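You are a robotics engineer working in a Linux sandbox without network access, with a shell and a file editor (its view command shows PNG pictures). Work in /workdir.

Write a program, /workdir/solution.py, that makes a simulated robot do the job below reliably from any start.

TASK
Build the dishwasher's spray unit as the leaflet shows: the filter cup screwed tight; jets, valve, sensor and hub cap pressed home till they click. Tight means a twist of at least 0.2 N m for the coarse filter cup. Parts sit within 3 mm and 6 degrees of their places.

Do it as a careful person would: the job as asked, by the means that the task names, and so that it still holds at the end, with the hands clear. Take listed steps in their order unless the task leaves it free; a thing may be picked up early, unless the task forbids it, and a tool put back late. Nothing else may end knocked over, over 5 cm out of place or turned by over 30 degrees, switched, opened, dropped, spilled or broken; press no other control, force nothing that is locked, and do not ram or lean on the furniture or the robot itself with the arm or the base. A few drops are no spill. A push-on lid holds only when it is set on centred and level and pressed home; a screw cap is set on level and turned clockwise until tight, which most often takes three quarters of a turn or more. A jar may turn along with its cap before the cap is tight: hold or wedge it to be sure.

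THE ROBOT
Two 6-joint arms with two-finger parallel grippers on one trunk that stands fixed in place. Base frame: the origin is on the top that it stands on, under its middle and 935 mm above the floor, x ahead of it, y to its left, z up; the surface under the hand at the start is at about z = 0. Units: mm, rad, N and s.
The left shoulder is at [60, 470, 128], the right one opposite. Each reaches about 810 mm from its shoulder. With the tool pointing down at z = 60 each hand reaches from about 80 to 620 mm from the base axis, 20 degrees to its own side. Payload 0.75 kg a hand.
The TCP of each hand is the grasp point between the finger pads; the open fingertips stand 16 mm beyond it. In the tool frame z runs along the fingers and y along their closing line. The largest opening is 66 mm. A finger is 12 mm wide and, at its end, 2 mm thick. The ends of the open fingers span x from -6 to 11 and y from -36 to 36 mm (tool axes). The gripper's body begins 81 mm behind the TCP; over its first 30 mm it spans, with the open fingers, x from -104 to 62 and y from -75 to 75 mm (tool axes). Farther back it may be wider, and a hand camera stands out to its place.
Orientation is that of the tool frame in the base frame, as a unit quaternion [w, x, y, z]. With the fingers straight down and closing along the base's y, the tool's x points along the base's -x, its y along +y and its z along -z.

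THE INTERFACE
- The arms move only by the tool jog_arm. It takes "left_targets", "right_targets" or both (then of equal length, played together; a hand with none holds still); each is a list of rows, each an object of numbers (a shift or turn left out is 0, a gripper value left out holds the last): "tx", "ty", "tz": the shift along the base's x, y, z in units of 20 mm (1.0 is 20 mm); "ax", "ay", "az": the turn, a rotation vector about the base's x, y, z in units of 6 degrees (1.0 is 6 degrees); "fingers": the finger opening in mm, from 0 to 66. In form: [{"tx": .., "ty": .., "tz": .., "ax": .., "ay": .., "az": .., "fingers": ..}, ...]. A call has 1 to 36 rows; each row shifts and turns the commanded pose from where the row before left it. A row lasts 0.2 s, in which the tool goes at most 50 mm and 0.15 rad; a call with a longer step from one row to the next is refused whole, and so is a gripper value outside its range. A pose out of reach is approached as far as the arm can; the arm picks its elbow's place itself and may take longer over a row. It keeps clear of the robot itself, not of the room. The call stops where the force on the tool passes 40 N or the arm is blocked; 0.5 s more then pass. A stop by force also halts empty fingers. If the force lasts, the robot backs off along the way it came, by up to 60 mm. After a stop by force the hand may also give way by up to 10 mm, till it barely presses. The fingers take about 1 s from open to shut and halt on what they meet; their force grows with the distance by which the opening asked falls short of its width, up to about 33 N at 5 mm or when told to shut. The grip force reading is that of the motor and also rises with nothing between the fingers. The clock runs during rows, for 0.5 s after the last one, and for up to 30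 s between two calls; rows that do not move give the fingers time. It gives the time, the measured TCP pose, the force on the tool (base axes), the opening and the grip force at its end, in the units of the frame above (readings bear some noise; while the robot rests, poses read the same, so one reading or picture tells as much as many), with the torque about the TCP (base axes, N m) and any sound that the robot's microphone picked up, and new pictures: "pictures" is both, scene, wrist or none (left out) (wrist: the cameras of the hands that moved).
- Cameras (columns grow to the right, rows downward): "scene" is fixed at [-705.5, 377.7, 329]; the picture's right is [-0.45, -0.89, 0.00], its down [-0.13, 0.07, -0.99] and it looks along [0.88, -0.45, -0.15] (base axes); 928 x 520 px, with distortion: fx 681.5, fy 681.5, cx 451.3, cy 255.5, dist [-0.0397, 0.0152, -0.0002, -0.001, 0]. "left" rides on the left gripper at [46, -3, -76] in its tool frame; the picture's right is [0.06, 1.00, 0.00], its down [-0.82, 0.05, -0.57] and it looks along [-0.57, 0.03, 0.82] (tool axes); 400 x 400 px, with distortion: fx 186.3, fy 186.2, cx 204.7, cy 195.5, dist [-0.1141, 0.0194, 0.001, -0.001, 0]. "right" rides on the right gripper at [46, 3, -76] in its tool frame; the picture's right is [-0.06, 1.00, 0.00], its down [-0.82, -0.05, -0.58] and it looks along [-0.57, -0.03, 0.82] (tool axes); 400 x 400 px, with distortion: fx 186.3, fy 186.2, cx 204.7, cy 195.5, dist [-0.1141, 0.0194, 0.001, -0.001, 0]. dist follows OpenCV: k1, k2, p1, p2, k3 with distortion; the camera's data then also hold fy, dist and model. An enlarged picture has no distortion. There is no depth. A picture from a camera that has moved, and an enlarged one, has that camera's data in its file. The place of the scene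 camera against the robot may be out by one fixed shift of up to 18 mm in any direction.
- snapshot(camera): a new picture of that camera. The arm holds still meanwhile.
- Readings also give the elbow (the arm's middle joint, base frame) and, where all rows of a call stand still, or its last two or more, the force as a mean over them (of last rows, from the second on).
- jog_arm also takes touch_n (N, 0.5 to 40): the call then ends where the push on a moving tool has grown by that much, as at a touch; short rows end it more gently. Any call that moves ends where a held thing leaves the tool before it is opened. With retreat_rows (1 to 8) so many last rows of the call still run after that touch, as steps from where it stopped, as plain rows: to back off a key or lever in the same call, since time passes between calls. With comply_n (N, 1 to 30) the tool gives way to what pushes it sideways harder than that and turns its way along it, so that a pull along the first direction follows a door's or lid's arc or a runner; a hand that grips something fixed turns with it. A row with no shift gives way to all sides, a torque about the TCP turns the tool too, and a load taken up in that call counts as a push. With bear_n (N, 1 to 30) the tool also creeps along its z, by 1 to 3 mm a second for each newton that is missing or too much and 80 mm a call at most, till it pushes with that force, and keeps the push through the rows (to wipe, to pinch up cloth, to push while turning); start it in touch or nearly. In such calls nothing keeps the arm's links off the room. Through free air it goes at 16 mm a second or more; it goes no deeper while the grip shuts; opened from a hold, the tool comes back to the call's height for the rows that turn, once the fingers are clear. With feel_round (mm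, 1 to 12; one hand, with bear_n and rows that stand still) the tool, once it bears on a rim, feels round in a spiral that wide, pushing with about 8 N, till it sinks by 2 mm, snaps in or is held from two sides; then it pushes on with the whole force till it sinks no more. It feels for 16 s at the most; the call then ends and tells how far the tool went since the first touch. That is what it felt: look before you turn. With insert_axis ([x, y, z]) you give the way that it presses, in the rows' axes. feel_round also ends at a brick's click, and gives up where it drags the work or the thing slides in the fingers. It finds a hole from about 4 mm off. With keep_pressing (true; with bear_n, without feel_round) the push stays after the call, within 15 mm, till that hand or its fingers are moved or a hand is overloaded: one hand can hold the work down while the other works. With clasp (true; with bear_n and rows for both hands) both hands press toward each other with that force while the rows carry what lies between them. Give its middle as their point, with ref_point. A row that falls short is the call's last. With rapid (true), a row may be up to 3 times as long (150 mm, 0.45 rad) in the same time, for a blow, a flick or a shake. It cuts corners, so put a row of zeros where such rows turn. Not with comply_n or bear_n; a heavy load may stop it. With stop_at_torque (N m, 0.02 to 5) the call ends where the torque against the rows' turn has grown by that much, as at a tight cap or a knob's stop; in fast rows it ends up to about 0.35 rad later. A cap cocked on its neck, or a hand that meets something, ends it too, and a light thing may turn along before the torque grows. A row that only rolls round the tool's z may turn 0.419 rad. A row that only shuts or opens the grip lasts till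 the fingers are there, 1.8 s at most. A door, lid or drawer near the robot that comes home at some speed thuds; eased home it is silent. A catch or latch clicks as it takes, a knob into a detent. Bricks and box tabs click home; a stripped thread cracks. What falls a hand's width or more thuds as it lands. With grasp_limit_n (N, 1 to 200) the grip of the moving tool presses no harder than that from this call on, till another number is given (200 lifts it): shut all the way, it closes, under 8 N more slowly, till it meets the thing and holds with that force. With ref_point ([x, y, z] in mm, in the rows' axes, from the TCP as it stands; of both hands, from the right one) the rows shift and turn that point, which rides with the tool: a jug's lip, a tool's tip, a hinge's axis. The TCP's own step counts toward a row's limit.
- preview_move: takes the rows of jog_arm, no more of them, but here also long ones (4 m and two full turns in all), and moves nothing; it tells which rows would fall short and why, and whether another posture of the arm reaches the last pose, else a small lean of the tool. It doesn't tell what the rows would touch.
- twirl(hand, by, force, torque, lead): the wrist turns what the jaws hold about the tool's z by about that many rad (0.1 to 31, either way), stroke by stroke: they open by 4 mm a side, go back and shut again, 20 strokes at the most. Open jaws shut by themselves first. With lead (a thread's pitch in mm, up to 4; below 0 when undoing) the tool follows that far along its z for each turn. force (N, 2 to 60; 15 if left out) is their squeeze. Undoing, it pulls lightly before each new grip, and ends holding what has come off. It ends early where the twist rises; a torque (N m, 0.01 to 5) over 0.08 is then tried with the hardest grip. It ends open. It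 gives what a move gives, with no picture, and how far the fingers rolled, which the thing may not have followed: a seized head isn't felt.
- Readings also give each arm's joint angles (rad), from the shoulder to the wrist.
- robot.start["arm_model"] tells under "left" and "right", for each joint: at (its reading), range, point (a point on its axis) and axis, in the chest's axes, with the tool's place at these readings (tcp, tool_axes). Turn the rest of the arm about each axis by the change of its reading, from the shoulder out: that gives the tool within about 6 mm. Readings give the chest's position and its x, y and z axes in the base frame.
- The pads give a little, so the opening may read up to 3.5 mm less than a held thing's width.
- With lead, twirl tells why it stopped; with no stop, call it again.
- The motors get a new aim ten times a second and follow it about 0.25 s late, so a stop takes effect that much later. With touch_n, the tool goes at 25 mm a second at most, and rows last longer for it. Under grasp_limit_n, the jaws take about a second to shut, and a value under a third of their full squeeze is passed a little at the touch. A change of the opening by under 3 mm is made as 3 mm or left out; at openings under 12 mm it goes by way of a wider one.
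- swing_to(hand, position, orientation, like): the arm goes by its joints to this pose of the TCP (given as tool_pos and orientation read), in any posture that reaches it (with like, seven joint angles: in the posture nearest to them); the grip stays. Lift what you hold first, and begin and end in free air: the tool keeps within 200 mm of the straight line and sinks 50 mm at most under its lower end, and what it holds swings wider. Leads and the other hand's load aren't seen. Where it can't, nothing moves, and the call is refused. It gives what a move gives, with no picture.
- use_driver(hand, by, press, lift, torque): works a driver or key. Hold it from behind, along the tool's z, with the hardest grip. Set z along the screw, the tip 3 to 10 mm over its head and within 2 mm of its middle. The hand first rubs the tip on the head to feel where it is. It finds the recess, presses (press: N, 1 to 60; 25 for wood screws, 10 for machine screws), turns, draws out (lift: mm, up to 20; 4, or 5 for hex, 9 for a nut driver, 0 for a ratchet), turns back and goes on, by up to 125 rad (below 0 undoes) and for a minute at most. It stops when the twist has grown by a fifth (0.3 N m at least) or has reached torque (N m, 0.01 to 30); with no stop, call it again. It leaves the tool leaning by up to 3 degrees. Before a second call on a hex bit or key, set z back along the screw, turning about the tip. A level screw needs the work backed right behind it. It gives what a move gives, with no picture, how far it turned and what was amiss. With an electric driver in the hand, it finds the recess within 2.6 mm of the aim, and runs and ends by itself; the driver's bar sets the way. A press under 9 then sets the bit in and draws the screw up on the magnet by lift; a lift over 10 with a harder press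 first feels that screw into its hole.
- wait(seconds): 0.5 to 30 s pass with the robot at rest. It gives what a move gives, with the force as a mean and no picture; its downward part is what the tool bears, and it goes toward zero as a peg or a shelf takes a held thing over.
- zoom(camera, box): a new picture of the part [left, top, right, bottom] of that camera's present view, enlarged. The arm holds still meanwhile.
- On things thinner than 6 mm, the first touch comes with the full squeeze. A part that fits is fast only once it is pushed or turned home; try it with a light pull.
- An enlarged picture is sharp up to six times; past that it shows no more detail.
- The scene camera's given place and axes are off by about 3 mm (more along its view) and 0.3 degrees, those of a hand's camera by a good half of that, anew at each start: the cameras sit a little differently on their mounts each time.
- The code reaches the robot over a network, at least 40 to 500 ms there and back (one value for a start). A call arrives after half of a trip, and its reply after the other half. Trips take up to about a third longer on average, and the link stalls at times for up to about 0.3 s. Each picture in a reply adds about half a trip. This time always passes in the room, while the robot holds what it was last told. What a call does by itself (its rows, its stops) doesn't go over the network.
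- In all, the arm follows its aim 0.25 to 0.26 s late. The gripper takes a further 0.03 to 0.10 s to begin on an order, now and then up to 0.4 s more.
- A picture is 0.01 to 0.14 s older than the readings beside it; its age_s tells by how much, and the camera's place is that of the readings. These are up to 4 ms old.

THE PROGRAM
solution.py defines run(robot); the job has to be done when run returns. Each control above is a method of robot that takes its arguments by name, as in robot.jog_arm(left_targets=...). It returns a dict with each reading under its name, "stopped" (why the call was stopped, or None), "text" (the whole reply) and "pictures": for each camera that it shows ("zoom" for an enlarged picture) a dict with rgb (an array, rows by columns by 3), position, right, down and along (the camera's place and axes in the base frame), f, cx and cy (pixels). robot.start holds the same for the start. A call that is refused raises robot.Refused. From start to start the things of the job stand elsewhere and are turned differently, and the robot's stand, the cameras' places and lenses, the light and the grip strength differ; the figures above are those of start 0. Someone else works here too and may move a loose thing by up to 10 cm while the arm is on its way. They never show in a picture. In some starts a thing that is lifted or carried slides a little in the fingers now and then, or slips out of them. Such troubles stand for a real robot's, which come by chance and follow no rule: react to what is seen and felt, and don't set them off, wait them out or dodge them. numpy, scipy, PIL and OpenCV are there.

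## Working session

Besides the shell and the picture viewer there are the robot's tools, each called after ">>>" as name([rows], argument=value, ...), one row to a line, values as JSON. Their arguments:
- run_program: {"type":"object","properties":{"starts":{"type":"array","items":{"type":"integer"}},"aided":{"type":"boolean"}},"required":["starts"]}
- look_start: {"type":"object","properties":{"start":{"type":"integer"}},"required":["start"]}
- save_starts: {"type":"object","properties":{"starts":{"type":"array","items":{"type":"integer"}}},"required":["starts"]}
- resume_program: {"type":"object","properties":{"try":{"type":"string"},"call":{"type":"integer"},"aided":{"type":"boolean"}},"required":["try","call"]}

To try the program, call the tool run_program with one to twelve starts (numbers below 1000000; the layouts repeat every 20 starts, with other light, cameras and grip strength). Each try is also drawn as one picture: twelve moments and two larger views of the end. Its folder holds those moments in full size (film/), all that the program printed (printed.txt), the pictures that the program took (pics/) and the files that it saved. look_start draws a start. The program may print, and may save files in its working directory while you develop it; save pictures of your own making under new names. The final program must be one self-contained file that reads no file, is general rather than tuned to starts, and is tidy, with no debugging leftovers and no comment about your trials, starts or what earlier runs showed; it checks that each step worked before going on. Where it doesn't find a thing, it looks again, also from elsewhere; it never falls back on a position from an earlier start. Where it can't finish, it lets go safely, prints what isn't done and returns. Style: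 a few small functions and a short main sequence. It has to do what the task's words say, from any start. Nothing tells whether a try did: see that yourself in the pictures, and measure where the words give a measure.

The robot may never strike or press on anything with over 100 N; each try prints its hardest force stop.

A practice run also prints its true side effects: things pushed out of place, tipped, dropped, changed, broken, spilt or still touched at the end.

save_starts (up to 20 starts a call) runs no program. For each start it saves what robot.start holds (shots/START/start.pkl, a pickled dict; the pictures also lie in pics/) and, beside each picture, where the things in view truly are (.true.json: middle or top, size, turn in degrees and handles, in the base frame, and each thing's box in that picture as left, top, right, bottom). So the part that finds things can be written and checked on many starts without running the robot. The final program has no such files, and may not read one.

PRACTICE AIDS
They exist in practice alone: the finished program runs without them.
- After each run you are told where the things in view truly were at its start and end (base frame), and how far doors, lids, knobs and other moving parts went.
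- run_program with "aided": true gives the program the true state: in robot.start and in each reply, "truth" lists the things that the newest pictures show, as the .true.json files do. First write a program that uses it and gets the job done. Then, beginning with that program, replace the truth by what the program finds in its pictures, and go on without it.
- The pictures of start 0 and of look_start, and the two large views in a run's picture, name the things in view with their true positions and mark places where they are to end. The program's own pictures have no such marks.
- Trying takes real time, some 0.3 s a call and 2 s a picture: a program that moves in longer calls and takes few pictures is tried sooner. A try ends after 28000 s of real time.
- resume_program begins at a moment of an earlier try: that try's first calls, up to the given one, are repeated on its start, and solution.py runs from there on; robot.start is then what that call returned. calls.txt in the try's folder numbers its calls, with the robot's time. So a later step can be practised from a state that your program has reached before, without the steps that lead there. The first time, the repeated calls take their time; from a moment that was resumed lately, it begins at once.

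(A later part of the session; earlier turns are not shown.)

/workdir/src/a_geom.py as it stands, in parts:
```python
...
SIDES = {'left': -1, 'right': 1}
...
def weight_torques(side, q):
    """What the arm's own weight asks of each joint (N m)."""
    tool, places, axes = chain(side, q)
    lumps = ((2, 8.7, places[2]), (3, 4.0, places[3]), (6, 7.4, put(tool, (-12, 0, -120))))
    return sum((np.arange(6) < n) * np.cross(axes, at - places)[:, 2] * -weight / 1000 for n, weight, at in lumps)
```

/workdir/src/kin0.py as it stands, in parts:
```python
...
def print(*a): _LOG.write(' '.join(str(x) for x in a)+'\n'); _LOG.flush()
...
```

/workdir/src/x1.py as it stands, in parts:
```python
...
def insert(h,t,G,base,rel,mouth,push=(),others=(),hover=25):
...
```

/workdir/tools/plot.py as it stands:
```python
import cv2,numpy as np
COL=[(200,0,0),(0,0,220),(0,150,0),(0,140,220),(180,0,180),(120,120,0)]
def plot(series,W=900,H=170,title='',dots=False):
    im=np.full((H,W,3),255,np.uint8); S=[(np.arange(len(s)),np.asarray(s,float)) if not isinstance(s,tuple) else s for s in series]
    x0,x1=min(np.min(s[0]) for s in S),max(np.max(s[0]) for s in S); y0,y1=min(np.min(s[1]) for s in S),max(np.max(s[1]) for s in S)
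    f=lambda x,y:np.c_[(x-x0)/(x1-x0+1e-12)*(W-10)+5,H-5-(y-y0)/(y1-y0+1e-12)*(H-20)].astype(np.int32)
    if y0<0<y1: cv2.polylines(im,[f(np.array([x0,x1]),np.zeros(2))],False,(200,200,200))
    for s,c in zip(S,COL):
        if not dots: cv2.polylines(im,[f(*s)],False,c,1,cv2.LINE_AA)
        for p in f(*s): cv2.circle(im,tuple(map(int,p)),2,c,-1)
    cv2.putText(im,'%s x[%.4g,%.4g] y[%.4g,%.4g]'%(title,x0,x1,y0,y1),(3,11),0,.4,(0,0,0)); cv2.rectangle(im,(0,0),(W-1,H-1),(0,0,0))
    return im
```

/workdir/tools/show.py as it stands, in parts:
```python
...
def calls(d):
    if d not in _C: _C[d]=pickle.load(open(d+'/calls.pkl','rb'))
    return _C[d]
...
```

View /workdir/tmp/a.png

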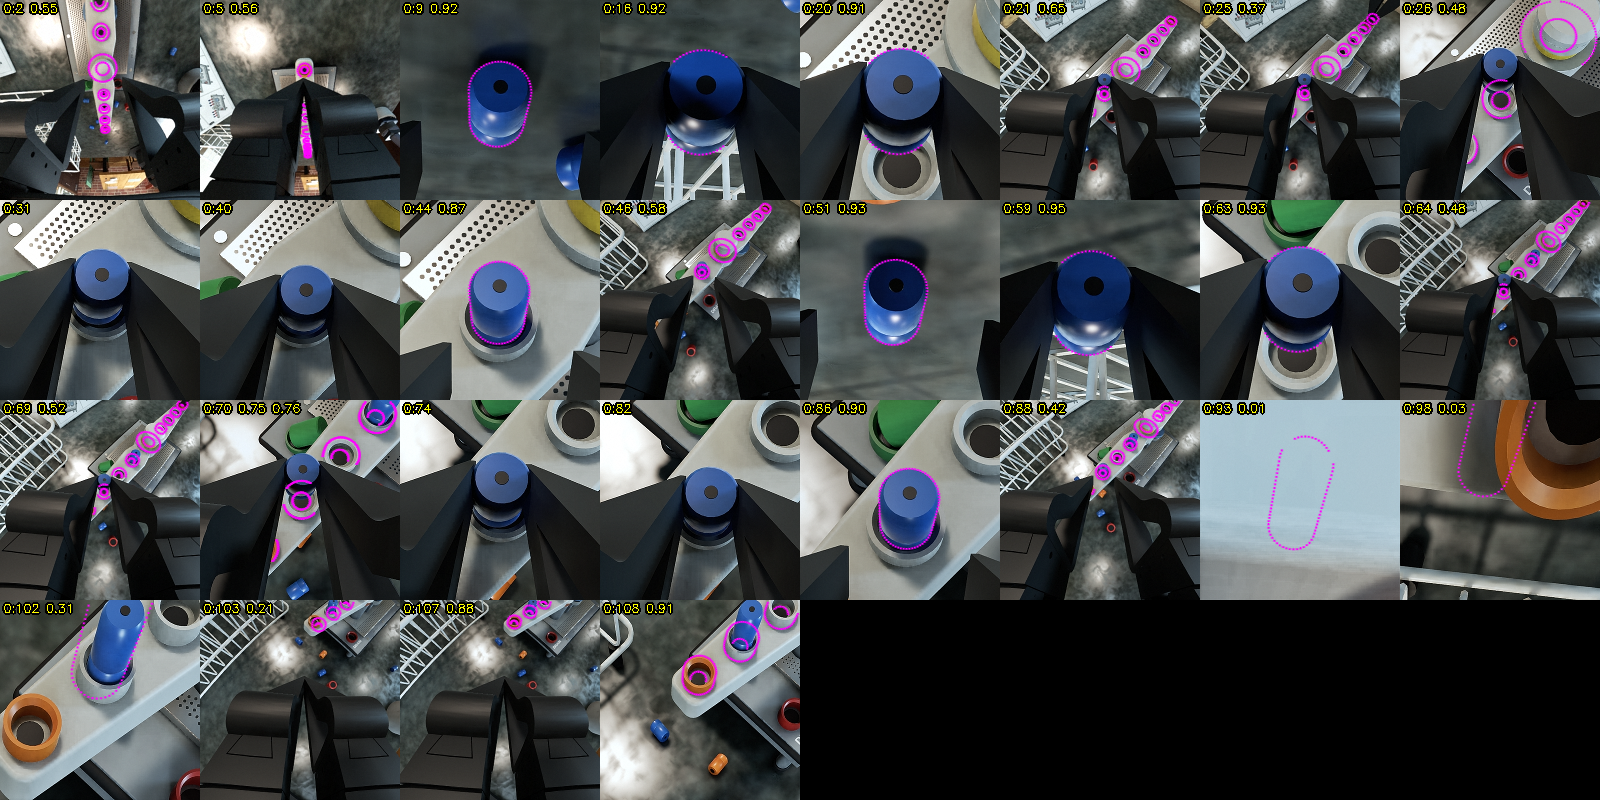

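```bash
cd /workdir
cat > tools/glides.py <<'EOF'
import sys; sys.path.insert(0,'/workdir/tools')
from show import *
from plot import plot
G=[dict(c[2]['glide'],d=d) for a in sys.argv[1:] for d in glob.glob('/workdir/runs/'+a) for c in calls(d) if 'glide' in c[2] and c[2]['glide']['caller']=='settle' and norm(c[2]['glide']['miss'][:3])<4.5]
print(len(G)); ims=[]
for j in range(6):
    row=[]
    S=[];S2=[];S3=[]
    for hand in SIDES:
        g=[x for x in G if x['hand']==hand]
        way=np.array([x['want'][j]-x['before'][j] for x in g]); err=np.array([x['got'][j]-x['want'][j] for x in g]); w=np.array([weight_torques(SIDES[hand],x['want'])[j] for x in g])
        lead=np.array([x['lead'][int(x['want'][j]>x['before'][j]),j] for x in g]); m=abs(way)>.002
        S.append((np.arcsinh(way*500),err*1000)); S2.append((np.arcsinh(way[m]*500),(lead-err)[m]*1000)); S3.append((w[m],(lead-err)[m]*1000))
    ims.append(np.hstack([plot(S,450,170,'err/way %d'%j,True),plot(S2,450,170,'true lead/way',True),plot(S3,450,170,'true lead/weight',True)]))
cv2.imwrite('tmp/a.png',np.vstack(ims)); M=np.array([x['miss'] for x in G]); print(M.mean(0),M.std(0))
EOF
python3 tools/glides.py '01[1356]_*'
```

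```text
117
[ 0.06 -0.11 -0.21 -0.02  0.02 -0.02] [1.02 0.81 1.27 0.2  0.21 0.16]
```

View /workdir/tmp/a.png

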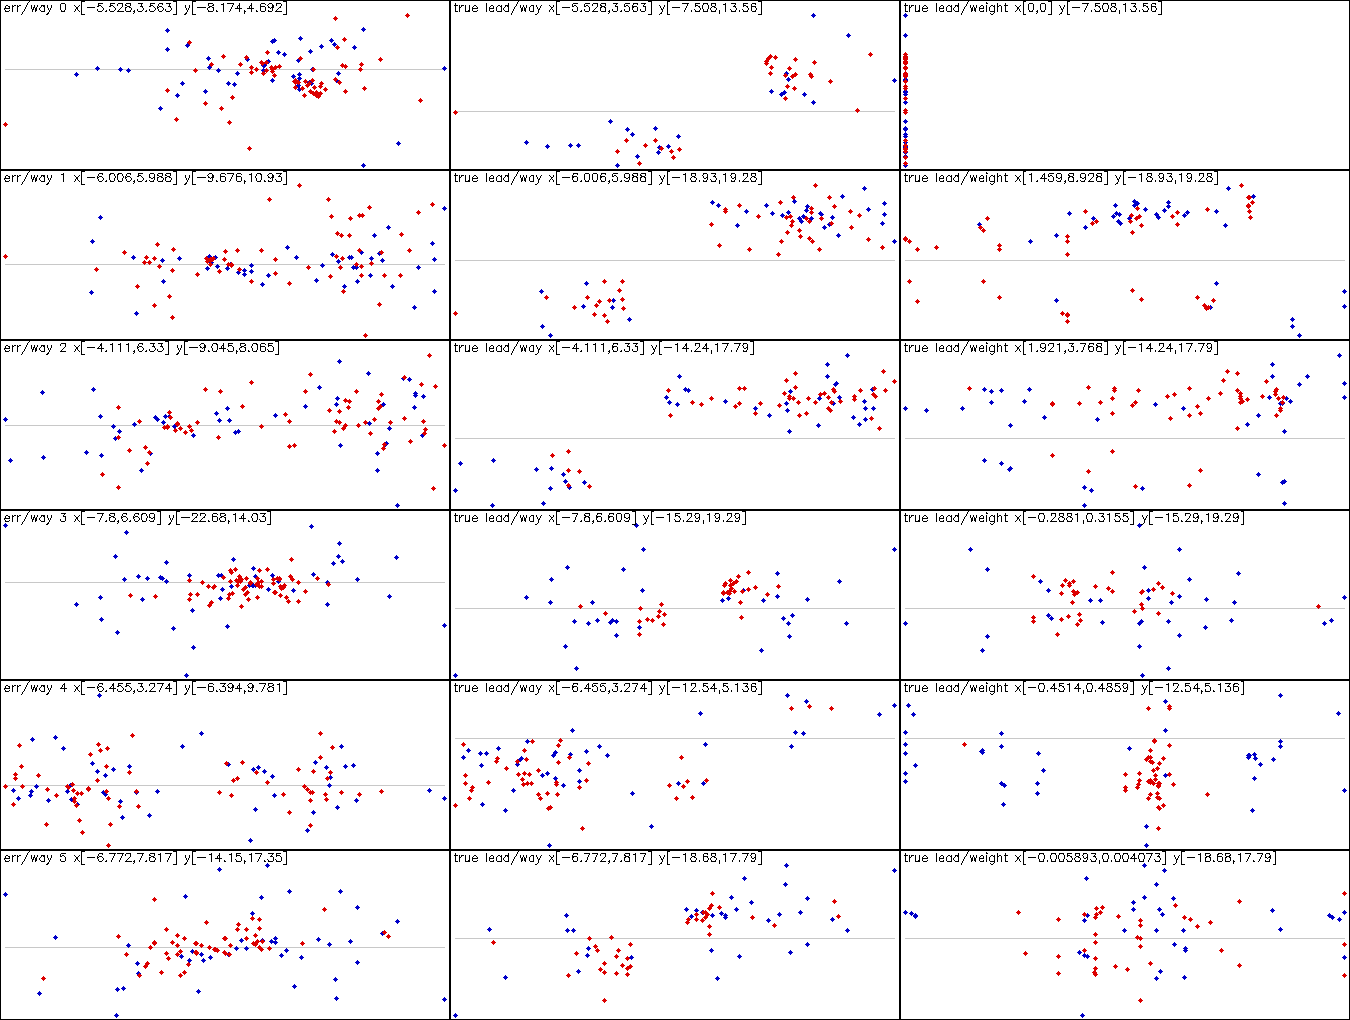

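```bash
cd /workdir && ls && ls src tools && wc -l src/* && cat build.sh && cat src/a_geom.py && cat src/b_shape.py
```

```text
__pycache__
build.sh
lg
pics
runs
shots
solution.py
src
start0
tmp
tools
src:
a_geom.py
b_shape.py
c_vision.py
d_hand.py
e1.py
e2.py
e3.py
e4.py
kin0.py
x1.py
x2.py
z_dev.py

tools:
cal1.py
cal2.py
cal3.py
geo.py
geo1.py
geo2.py
geo3.py
geo4.py
glides.py
hand.py
lay.py
mont.py
off.py
plot.py
show.py
stiff.py
stiff2.py
walk.py
  100 src/a_geom.py
  109 src/b_shape.py
  133 src/c_vision.py
  200 src/d_hand.py
   20 src/e1.py
   35 src/e2.py
   23 src/e3.py
   19 src/e4.py
   83 src/kin0.py
   79 src/x1.py
   22 src/x2.py
   48 src/z_dev.py
  871 total
cd /workdir; cat src/[a-w]_*.py "$@" src/z_dev.py > solution.py; python3 -m py_compile solution.py
"""Builds the dishwasher's spray unit in the leaflet's order, guided by the two hand cameras."""
from dataclasses import dataclass, field, replace

import cv2
import numpy as np
from numpy.linalg import inv, norm
from scipy.optimize import least_squares
from scipy.spatial.transform import Rotation

X, Y, Z = np.eye(3)
DEG = np.pi / 180


class Trouble(Exception):
    """A step did not work."""


# ---------------------------------------------------------------- poses (4 x 4 matrices, mm)

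def pose(at=(0, 0, 0), turn=(0, 0, 0)):
    out = np.eye(4)
    out[:3, :3], out[:3, 3] = cv2.Rodrigues(np.array(turn, float))[0], at
    return out


def put(frame, points):
    return np.asarray(points) @ frame[:3, :3].T + frame[:3, 3]


def moved(frame, step):
    """The frame shifted by step[:3] and turned about its origin by step[3:], in the outer axes."""
    out = pose(turn=step[3:]) @ frame if len(step) > 3 else frame.copy()
    out[:3, 3] = frame[:3, 3] + step[:3]
    return out


def gap(start, end):
    """The step that takes one frame to the other."""
    return np.r_[end[:3, 3] - start[:3, 3], Rotation.from_matrix(end[:3, :3] @ start[:3, :3].T).as_rotvec()]


def unit(v):
    return v / (norm(v, axis=-1, keepdims=True) + 1e-12)


def bearing(v):
    return np.arctan2(v[1], v[0])


def circle(x, y, z, r, n=36):
    a = np.arange(n) * 2 * np.pi / n
    return np.c_[x + r * np.cos(a), y + r * np.sin(a), np.full(n, z)]


def grid(*axes):
    return np.stack(np.meshgrid(*axes, indexing='ij'), -1).reshape(-1, len(axes)).astype(float)


# ---------------------------------------------------------------- the arms' geometry

SIDES = {'left': -1, 'right': 1}
UPPER_ARM, ELBOW_CRANK, FOREARM, HAND_LENGTH = 305.9, 0.1966, 300.0, 199.8
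LOWEST = np.array([-3.05, -1.81, 0.2, -3.05, -1.83, -3.05])
HIGHEST = np.array([3.05, 1.22, 3.1, 3.05, 2.19, 3.05])


def shoulder(side):
    return np.array([60.0, -470 * side, 128])


def chain(side, q):
    """The tool's pose, and each joint's place and axis."""
    axes = (side * Z, Y, Y, side * Z, Y, side * Z)
    links = (shoulder(side), 0 * Z, UPPER_ARM * (np.sin(ELBOW_CRANK) * X + np.cos(ELBOW_CRANK) * Z),
             FOREARM * Z, 0 * Z, 0 * Z)
    frame, joints = np.eye(4), []
    for link, axis, angle in zip(links, axes, q):
        frame = frame @ pose(link, axis * angle)
        joints.append((frame[:3, 3], frame[:3, :3] @ axis))
    return frame @ pose(HAND_LENGTH * Z), *np.swapaxes(joints, 0, 1)


def joints_for(side, tool):
    """The joint angles for a tool pose, or None where the arm is too short."""
    wrist = tool[:3, 3] - HAND_LENGTH * tool[:3, 2] - shoulder(side)
    cosine = (wrist @ wrist - UPPER_ARM ** 2 - FOREARM ** 2) / (2 * UPPER_ARM * FOREARM)
    if cosine > 1:
        return None
    bend = np.arccos(cosine)
    lean = np.arctan2(norm(wrist[:2]), wrist[2]) - np.arctan2(FOREARM * np.sin(bend), UPPER_ARM + FOREARM * cosine)
    rest = pose(turn=-(lean + bend) * Y) @ pose(turn=-bearing(wrist) * Z) @ tool
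    return np.array([side * bearing(wrist), lean - ELBOW_CRANK, bend + ELBOW_CRANK, side * bearing(rest[:, 2]),
                     np.arccos(np.clip(rest[2, 2], -1, 1)), side * np.arctan2(rest[2, 1], -rest[2, 0])])


def weight_torques(side, q):
    """What the arm's own weight asks of each joint (N m)."""
    tool, places, axes = chain(side, q)
    lumps = ((2, 8.7, places[2]), (3, 4.0, places[3]), (6, 7.4, put(tool, (-12, 0, -120))))
    return sum((np.arange(6) < n) * np.cross(axes, at - places)[:, 2] * -weight / 1000 for n, weight, at in lumps)


# ---------------------------------------------------------------- shapes

ANY, LIGHT, DARK = (0, 0, 0), (0.33, 0.33, 0.33), (-0.33, -0.33, -0.33)
RED, GREEN, BLUE = (1, -0.6, -0.4), (-0.6, 1, -0.4), (-0.8, -0.2, 1)
ORANGE, YELLOW = (1, -0.3, -0.7), (0.5, 0.5, -1)


@dataclass
class Solid:
    """An upright drum (size: its radius) or block (size: its half sides). Its outline is seen by its tint."""
    low: float
    high: float
    size: object
    tint: tuple = None
    x: float = 0
    y: float = 0
    bevel: float = 0
    bore: float = 0

    def corners(self):
        levels = ((self.low, self.bevel), (self.low + self.bevel, 0), (self.high - self.bevel, 0), (self.high, self.bevel))
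        if np.ndim(self.size):
            return np.vstack([grid((-1, 1), (-1, 1), [z]) * (*np.subtract(self.size, less), 1) + (self.x, self.y, 0)
                              for z, less in levels])
        return np.vstack([circle(self.x, self.y, z, self.size - less) for z, less in levels])

    def distance(self, points):
        x, y, z = points[..., 0] - self.x, points[..., 1] - self.y, points[..., 2]
        if np.ndim(self.size):
            across = np.maximum(abs(x) - self.size[0], abs(y) - self.size[1])
        else:
            across = np.sqrt(x * x + y * y) - self.size
            if self.bore:
                across = np.maximum(across, self.bore - self.size - across)
        along = np.maximum(self.low - z, z - self.high)
        return np.where((across > 0) & (along > 0), np.sqrt(across ** 2 + along ** 2), np.maximum(across, along))


@dataclass(eq=False)
class Shape:
    """A kind of part. Its frame lies in its foot, with z toward its top."""
    name: str
    solids: list
    rims: list = ()          # (points, tint) of the edges that show on its upper faces

    @property
    def height(self):
        return max(solid.high for solid in self.solids)


@dataclass(eq=False)
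class Thing:
    shape: Shape
    pose: np.ndarray

    @property
    def at(self):
        return self.pose[:3, 3]

    @property
    def axis(self):
        return self.pose[:3, 2]

    @property
    def middle(self):
        return self.at + self.axis * self.shape.height / 2


def clearance(points, things):
    """Each point's distance from the nearest of the things."""
    nearest = np.full(points.shape[:-1], 1e3)
    for thing in things:
        local = (points - thing.at) @ thing.pose[:3, :3]
        for solid in thing.shape.solids:
            nearest = np.minimum(nearest, solid.distance(local))
    return nearest


def ring(name, height, radius, bore, tint):
    rims = [(circle(0, 0, height, bore), DARK), (circle(0, 0, height, radius - 0.1), tint)]
    return Shape(name, [Solid(0, height, radius, tint, bore=bore)], rims)


def peg(name, height, radius, tint):
    return Shape(name, [Solid(0, height, radius, tint, bevel=1)])


DECK, WELL = 44, 82
SOCKETS = (-50, 50, -85, 85, -120, 120, -155, 155)
SUMP = Shape('sump', [Solid(0, DECK - 0.1, (111, 76), None, 25), Solid(DECK, 82, 16, ANY, bevel=1.5),
                      Solid(81, 135, 10, ANY, bevel=1), Solid(DECK, 52, 13.4, GREEN, -64, 46, bore=10.3),
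                      Solid(DECK, 52, 13.4, RED, -64, -36, bore=10.3)],
             [(grid((-85, 135), (-75, 75), [DECK]), LIGHT), (circle(WELL, 0, DECK, 26.6), DARK),
              (circle(0, 0, 135, 6.8), DARK)])
SENSOR, VALVE = peg('sensor', 28, 10, GREEN), peg('valve', 24, 10, RED)
WASH_JET, DRIVE_JET = peg('wash jet', 19, 7, BLUE), peg('drive jet', 19, 7, ORANGE)
TUBE, SEAL = ring('filter tube', 47, 26, 20.5, ANY), ring('hub seal', 8, 15.8, 10.4, ORANGE)
BEARING, THRUST = ring('bearing ring', 10, 17.8, 10.3, ANY), ring('thrust ring', 8, 15, 10.3, YELLOW)
CAP = Shape('hub cap', [Solid(0, 20, 15.7, ANY, bevel=2.8)], [(circle(0, 0, 20, 12.9), ANY), (circle(0, 0, 17.2, 15.7), ANY)])
CUP = Shape('filter cup', [Solid(0, 47, 19.5, ANY, bevel=1.5), Solid(47, 51, 29, ANY, bevel=0.7),
                           Solid(51, 70, (21.5, 6), ANY, bevel=1.5)])
STRAINER = Shape('strainer', [Solid(0, 0.9, (79, 59), None, 42), Solid(1, 21, (5.9, 19.7), ANY, 35, bevel=1)],
                 [(grid((-37, 121), (-59, 59), [1]), ANY), (circle(0, 0, 1, 17.1), ANY), (circle(WELL, 0, 1, 26.9), ANY)])
ARM = Shape('spray arm', [Solid(0, 18, 22, bore=10.3), Solid(0, 12.9, (170, 16))]
            + [Solid(13, 18.3, 10.2, ORANGE if abs(x) > 150 else ANY, x, bore=7.3) for x in SOCKETS],
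            [(circle(0, 0, 18, 10.3), DARK), (circle(0, 0, 18, 21.9), LIGHT)]
            + [(circle(x, 0, 13.2, 5), DARK) for x in SOCKETS])
```

```bash
cd /workdir && cat src/c_vision.py && cat src/d_hand.py
```

```text
# ---------------------------------------------------------------- measuring in a picture

class View:
    """A picture with the camera's pose, and the pixels that the fingers leave free."""

    def __init__(self, picture, camera, blinds=()):
        self.rgb = cv2.GaussianBlur(picture['rgb'].astype(np.float32), (0, 0), 0.7)
        self.camera, self.eye = camera, camera[:3, 3]
        self.f, self.centre = picture['f'], np.array([picture['cx'], picture['cy']])
        self.lens = picture.get('dist', (0, 0, 0, 0))[:4]
        self.free = np.zeros(self.rgb.shape[:2], np.uint8)
        self.free[3:-3, 3:-3] = 1
        for blind in blinds:
            cv2.fillConvexPoly(self.free, cv2.convexHull(self.pixels(blind).round().astype(np.int32)), 0)

    def bent(self, flat):
        k1, k2, p1, p2 = self.lens
        r2 = np.minimum((flat ** 2).sum(-1, keepdims=True), 4)
        return flat * (1 + k1 * r2 + k2 * r2 ** 2 + 2 * (flat @ (p2, p1))[..., None]) + r2 * (p2, p1)

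    def pixels(self, points):
        local = (points - self.eye) @ self.camera[:3, :3]
        return self.f * self.bent(local[..., :2] / np.maximum(local[..., 2:], 1)) + self.centre

    def ground(self, pixel, height):
        """The point at this height that the pixel shows."""
        flat = seen = (np.asarray(pixel) - self.centre) / self.f
        for _ in range(8):
            flat = flat + seen - self.bent(flat)
        ray = self.camera[:3, :3] @ np.r_[flat, 1]
        return self.eye + ray * (height - self.eye[2]) / min(ray[2], -1e-3)

    def sample(self, pixels, image=None):
        image = self.rgb if image is None else image
        values = cv2.remap(image, np.float32(pixels).reshape(len(pixels), -1, 2), None, cv2.INTER_LINEAR)
        return values.reshape(pixels.shape[:-1] + image.shape[2:])

    def shows(self, points):
        return self.sample(self.pixels(points), self.free) > 0

    def scale(self, point):
        """Pixels to the millimetre at that point."""
        return self.f / max((point - self.eye) @ self.camera[:3, 2], 20)


def unhidden(view, points, things):
    """Which of the points the camera sees past the fingers and the things."""
    along = points[:, None] + unit(view.eye - points)[:, None] * np.geomspace(1.2, 130, 40)[:, None]
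    return view.shows(points) & (clearance(along, things).min(1) > -0.25)


def edges(view, thing, others=()):
    """Points on the thing's visible edges (in its frame), their outward picture normals and their tints."""
    shape, found = thing.shape, []
    loops = [(solid.corners(), solid.tint, True) for solid in shape.solids if solid.tint is not None]
    if (view.eye - thing.at) @ thing.axis > shape.height:
        loops += [(points, tint, False) for points, tint in shape.rims]
    for points, tint, is_outline in loops:
        pixels = view.pixels(put(thing.pose, points))
        order = cv2.convexHull(np.float32(pixels), returnPoints=False)[:, 0]
        order = np.r_[order, order[0]]
        way = np.r_[0, np.cumsum(norm(np.diff(pixels[order], axis=0), axis=1))]
        stops = np.linspace(0, way[-1], int(np.clip(way[-1] / 4, 16, 80)), endpoint=False)
        here, ahead, behind = (np.transpose([np.interp((stops + d) % way[-1], way, c) for c in points[order].T])
                               for d in (0, 1, -1))
        tangent = unit(view.pixels(put(thing.pose, ahead)) - view.pixels(put(thing.pose, behind)))
        found.append(np.c_[here, tangent[:, 1], -tangent[:, 0], np.tile(tint, (len(here), 1))])
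    found = np.vstack(found)
    found = found[unhidden(view, put(thing.pose, found[:, :3]), [thing, *others])]
    return found[:, :3], found[:, 3:5], found[:, 5:]


def contrast(view, pixels, normals, tints, width=0.8):
    """How strongly the picture changes across the edges: toward their tint, or in any way if they have none."""
    step = view.sample(pixels - width * normals[:, None]) - view.sample(pixels + width * normals[:, None])
    plain = np.sqrt((step ** 2).mean(-1))
    strength = np.where(tints.any(1)[:, None], np.maximum((step * tints[:, None]).sum(-1), 0), plain)
    return strength * view.sample(pixels, view.free)


def best_shift(view, pixels, normals, tints, reach):
    """The shift in the picture, within reach, that lays the edges on the most contrast."""
    stride = max(1.0, reach / 12)
    shifts = grid(*[np.arange(-np.ceil(reach / stride), np.ceil(reach / stride) + 1) * stride] * 2)
    strength = contrast(view, pixels[:, None] + shifts, normals, tints, stride)
    return shifts[np.argmax((strength / (strength + 25)).mean(0) * (1 - 0.15 * (shifts ** 2).sum(1) / reach ** 2))]


def nearest_edges(view, pixels, normals, tints, reach):
    """For each point: how far along its normal the likeliest picture edge lies, and how much that counts."""
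    offsets = np.arange(-2 * reach - 1, 2 * reach + 1.01, 0.5)
    strength = contrast(view, pixels[:, None] + normals[:, None] * offsets[:, None], normals, tints)
    before, middle, after = strength[:, :-2], strength[:, 1:-1], strength[:, 2:]
    peaks = middle * (middle >= before) * (middle > after) * (before * after > 0)
    pick = np.arange(len(pixels)), np.argmax(peaks * np.exp(-0.5 * (offsets[1:-1] / reach) ** 2), 1)
    fine = 0.25 * (before - after)[pick] / np.minimum((before - 2 * middle + after)[pick], -1e-6)
    return offsets[1:-1][pick[1]] + np.clip(fine, -0.5, 0.5), peaks[pick] ** 2 / (peaks[pick] ** 2 + 36)


@dataclass
class Fit:
    pose: np.ndarray
    score: float = 0.0                # the share of the visible edges that the picture bears out
    count: int = 0                    # how many edge points were visible
    certainty: np.ndarray = None      # information matrix of a step from the pose


def fit(view, thing, doubt, search=0.0, others=()):
    """Fits the thing's edges to the picture. doubt: the spread of its pose (6, or 6 x n); search: mm to look around."""
    doubt = np.diag(doubt) if np.ndim(doubt) == 1 else doubt
    start, state, shift = thing.pose, np.zeros(doubt.shape[1]), np.zeros(2)
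    scale = view.scale(thing.middle)
    for reach in np.geomspace(np.clip(1.5 * scale, 2.5, 8), np.clip(0.3 * scale, 0.9, 2), 6):
        points, normals, tints = edges(view, thing, others)
        if len(points) < 10:
            return Fit(start)
        points = put(thing.pose, points)
        pixels = view.pixels(points)
        if search:
            shift = best_shift(view, pixels, normals, tints, search * scale)
        offsets, weights = nearest_edges(view, pixels + shift, normals, tints, reach)
        slopes = np.transpose([((view.pixels(points + 0.1 * axis) - pixels) * normals).sum(1) / 0.1 for axis in (X, Y, Z)])
        slopes = np.c_[slopes, np.cross(points - thing.at, slopes)]
        levers, wanted, misses = slopes @ doubt, offsets + normals @ shift, offsets
        for _ in range(4):
            trust = weights / (1 + (misses / reach) ** 2) ** 2 / reach ** 2
            step = np.linalg.solve(levers.T * trust @ levers + np.eye(len(state)), levers.T * trust @ wanted - state)
            misses = wanted - levers @ step
        state, shift, search = state + step, np.zeros(2), 0
        thing = replace(thing, pose=moved(start, doubt @ state))
    return Fit(thing.pose, np.mean(weights * (abs(misses) < reach)), len(points), slopes.T * trust @ slopes)


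# ---------------------------------------------------------------- one hand

# How far the readings may be out: joint zeros, sag per N m, the camera's mount, the arm's stand.
ERROR_SPREAD = np.r_[[2 * DEG] * 6, np.multiply((0, 0.1, 0.2, 1, 1, 0), DEG), 2, 2, 2, [0.3 * DEG] * 3,
                     2, 2, 2, 0.3 * DEG, 0.3 * DEG, 0]
STIFFNESS = np.array([95, 240, 210, 50, 55, 25])                   # N m per rad
STICTION = np.array([0.0048, 0.0125, 0.0098, 0.0028, 0.0028, 0.0075])  # rad that a joint stays short of its aim
DROOP = np.array([0, 0.003, 0.003, 0.02, 0.009, 0])                # rad per N m of the arm's weight
ROW_KEYS, ROW_UNITS = ('tx', 'ty', 'tz', 'ax', 'ay', 'az'), np.repeat((20, 6 * DEG), 3)
FINGER = ((16, (-3, 7), (0, 2.5)), (-32, (-21, 19), (5, 24)), (-48, (-27, 27), (7, 28)), (-74, (-19, 19), (8, 28)))


def reading_pose(at, *axes):
    return pose(at, Rotation.from_matrix(np.transpose(axes)).as_rotvec())


def camera_reading(picture):
    return reading_pose(*(picture[key] for key in ('position', 'right', 'down', 'along')))


def finger_blinds(opening):
    """Corners (tool frame) of what the hand hides from its camera, with a small margin."""
    finger = np.vstack([grid(np.add(xs, (-1, 1.5)), np.add(ys, (opening / 2 - 1.2, opening / 2 + 1.5)), [z + 1])
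                        for z, xs, ys in FINGER])
    return [finger, finger * (1, -1, 1), grid((-19, 0), np.linspace(-75, 75, 9), (-72, -90))]


class Hand:
    """Moves one arm in true poses, making up for the errors of its readings and for its soft, sticky joints."""

    def __init__(self, robot, readings, name):
        self.robot, self.readings, self.name, self.side = robot, readings, name, SIDES[name]
        model = robot.start['arm_model'][name]
        tool = reading_pose(readings[name + '_tool_pos'], *model['tool_axes'])
        self.mount = inv(tool) @ camera_reading(robot.start['pictures'][name])
        self.errors = np.zeros(len(ERROR_SPREAD))
        self.lead = np.array([-STICTION, STICTION])
        self.aim, self.aim_is_known, self.heard = self.joints, False, ''

    def call(self, control, **arguments):
        reply = getattr(self.robot, control)(**arguments)
        self.readings.update(reply)
        self.heard += reply['text']
        return reply

    @property
    def joints(self):
        """The joint readings, sharpened by the finer reading of the tool's place."""
        q = np.delete(self.readings[self.name + '_joint angles'], 2)
        tool, places, axes = chain(self.side, q)
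        levers = np.cross(axes, tool[:3, 3] - places).T
        return q + np.linalg.lstsq(levers, self.readings[self.name + '_tool_pos'] - tool[:3, 3], rcond=0.05)[0]

    @property
    def opening(self):
        return self.readings[self.name + '_opening']

    @property
    def tool(self):
        return self.true_pose(self.joints, self.errors)

    def true_pose(self, q, errors, torques=None):
        torques = weight_torques(self.side, q) if torques is None else torques
        return pose(errors[18:21], errors[21:]) @ chain(self.side, q + errors[:6] + errors[6:12] * torques)[0]

    def lens(self, errors):
        return pose(errors[12:15], errors[15:18]) @ self.mount

    def joints_at(self, tool):
        """The joint readings at which the tool truly has this pose, or None if it is out of reach."""
        q = joints_for(self.side, inv(pose(self.errors[18:21], self.errors[21:])) @ tool)
        if q is not None:
            q = q - self.errors[:6] - self.errors[6:12] * weight_torques(self.side, q)
            return q if np.all((q > LOWEST) & (q < HIGHEST)) else None

    def aim_for(self, q, way):
        """What the motors must aim at for the joints to come to rest at q, coming that way."""
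        share = np.clip(0.5 + way / 0.003, 0, 1)
        return q - DROOP * weight_torques(self.side, q) + (1 - share) * self.lead[0] + share * self.lead[1]

    def swing(self, q):
        self.aim = self.aim_for(q, q - self.joints)
        target = chain(self.side, self.aim)[0]
        reply = self.call('swing_to', hand=self.name, position=target[:3, 3].tolist(), like=np.insert(self.aim, 2, 0).tolist(),
                          orientation=np.roll(Rotation.from_matrix(target[:3, :3]).as_quat(), 1).tolist())
        self.aim_is_known = True
        return self.went_well(reply)

    def went_well(self, reply, in_doubt=False):
        if reply['stopped'] or in_doubt:
            self.aim, self.aim_is_known = self.aim_for(self.joints, 0), False
        return not reply['stopped']

    def rows(self, aims):
        """The rows that take the motors through these aims: one for each, or more where they lie far apart."""
        rows = []
        for aim in aims:
            step = gap(chain(self.side, self.aim)[0], chain(self.side, aim)[0])
            count = int(max(norm(step[:3]) / 42, norm(step[3:]) / 0.13)) + 1
            frames = [chain(self.side, q)[0] for q in np.linspace(self.aim, aim, count + 1)]
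            rows += [dict(zip(ROW_KEYS, (gap(a, b) / ROW_UNITS).round(7).tolist())) for a, b in zip(frames, frames[1:])]
            self.aim = aim
        return rows

    def jog(self, aims, fingers=None, **options):
        rows = self.rows(aims)
        if fingers is not None:
            rows[0]['fingers'] = float(fingers)
        return all(self.went_well(self.call('jog_arm', **{self.name + '_targets': rows[i:i + 36]}, **options))
                   for i in range(0, len(rows), 36))

    def load(self, q, force):
        """How much farther the motors must aim for the fingertips to push with this force."""
        tool, places, axes = chain(self.side, q)
        return np.cross(axes, put(tool, 20 * Z) - places) @ force / 1000 / STIFFNESS

    def follow(self, path, fingers=None):
        """Goes through these poses, a row for each, and comes to rest at the last."""
        aims, rest = [], self.joints
        for tool in path:
            q = self.joints_at(tool)
            if q is None:
                raise Trouble('out of reach')
            aims.append(self.aim_for(q, q - rest))
            rest = np.clip(rest, q - 0.0015, q + 0.0015)
        return self.jog(aims + [aims[-1]] * 2 + [self.aim_for(q, 0)], fingers)

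    def glide(self, target, stride=20, fingers=None):
        """Goes straight to the pose, about stride mm a row."""
        start = self.tool
        step = gap(start, target)
        count = int(max(norm(step[:3]) / stride, norm(step[3:]) / 0.11)) + 1
        return self.follow([moved(start, share * step) for share in np.arange(1, count + 1) / count], fingers)

    def settle(self, target, within=0.5, tries=4, **options):
        """Glides through free air till the pose is met, learning how far the joints stay behind."""
        for _ in range(tries):
            before = self.joints
            if not self.glide(target, **options):
                return False
            q = self.joints_at(target)
            went = np.array([q - before < -0.002, q - before > 0.002])
            self.lead += 0.2 * went * np.clip(q - self.joints, -0.005, 0.005)
            if norm(gap(self.tool, target)[:3]) < within:
                break
        return True

    def push(self, force, rows=2, target=None):
        """Pushes with this force from where the tool stands."""
        q = self.joints if target is None else self.joints_at(target)
        return self.jog(np.linspace(self.aim, self.aim_for(q, 0) + self.load(q, force), rows + 1)[1:])

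    def grip(self, opening, **options):
        self.jog([self.aim], opening, **options)
        return self.opening

    def look(self, points=None):
        """A picture, enlarged on these points if there are any."""
        if points is None:
            picture = self.call('snapshot', camera=self.name)['pictures'][self.name]
        else:
            pixels = View(self.robot.start['pictures'][self.name], self.tool @ self.lens(self.errors)).pixels(points)
            half = np.clip(np.ptp(pixels, axis=0).max() / 2 + 12, 34, 199)
            middle = np.clip((pixels.min(0) + pixels.max(0)) / 2, half, 400 - half)
            box = np.r_[middle - half, middle + half].round().astype(int).tolist()
            picture = self.call('zoom', camera=self.name, box=box)['pictures']['zoom']
        q = joints_for(self.side, camera_reading(picture) @ inv(self.mount))
        return self.view(picture, q, self.opening)

    def view(self, picture, q, opening):
        tool = self.true_pose(q, self.errors)
        view = View(picture, tool @ self.lens(self.errors), [put(tool, blind) for blind in finger_blinds(opening)])
        view.hand, view.tool, view.source = self, tool, (picture, q, opening)
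        return view


def calibrate(hands, sightings, sump):
    """Finds the errors of the arms' readings and the sump's place from sightings (view, fit) of the sump."""
    notes = []
    for view, found in sightings:
        spread = inv(found.certainty + 1e-6 * np.eye(6)) + np.diag([0.3] * 3 + [0.001] * 3) ** 2
        q = view.source[1]
        notes.append((view.hand, q, weight_torques(view.hand.side, q), inv(view.camera) @ found.pose,
                      np.linalg.cholesky(inv(spread)).T))

    def unpack(x):
        return moved(sump, np.r_[x[:2], 0, 0, 0, x[2] * DEG]), dict(zip(hands, x[3:].reshape(len(hands), -1) * ERROR_SPREAD))

    def misses(x):
        place, errors = unpack(x)
        return np.concatenate([weigh @ gap(place, hand.true_pose(q, errors[hand], torques) @ hand.lens(errors[hand]) @ seen)
                               for hand, q, torques, seen, weigh in notes] + [x[3:]])

    place, errors = unpack(least_squares(misses, np.zeros(3 + len(hands) * len(ERROR_SPREAD)), x_scale=10,
                                         loss='soft_l1', f_scale=2, max_nfev=15).x)
    for hand in hands:
        hand.errors = errors[hand]
    return place
```

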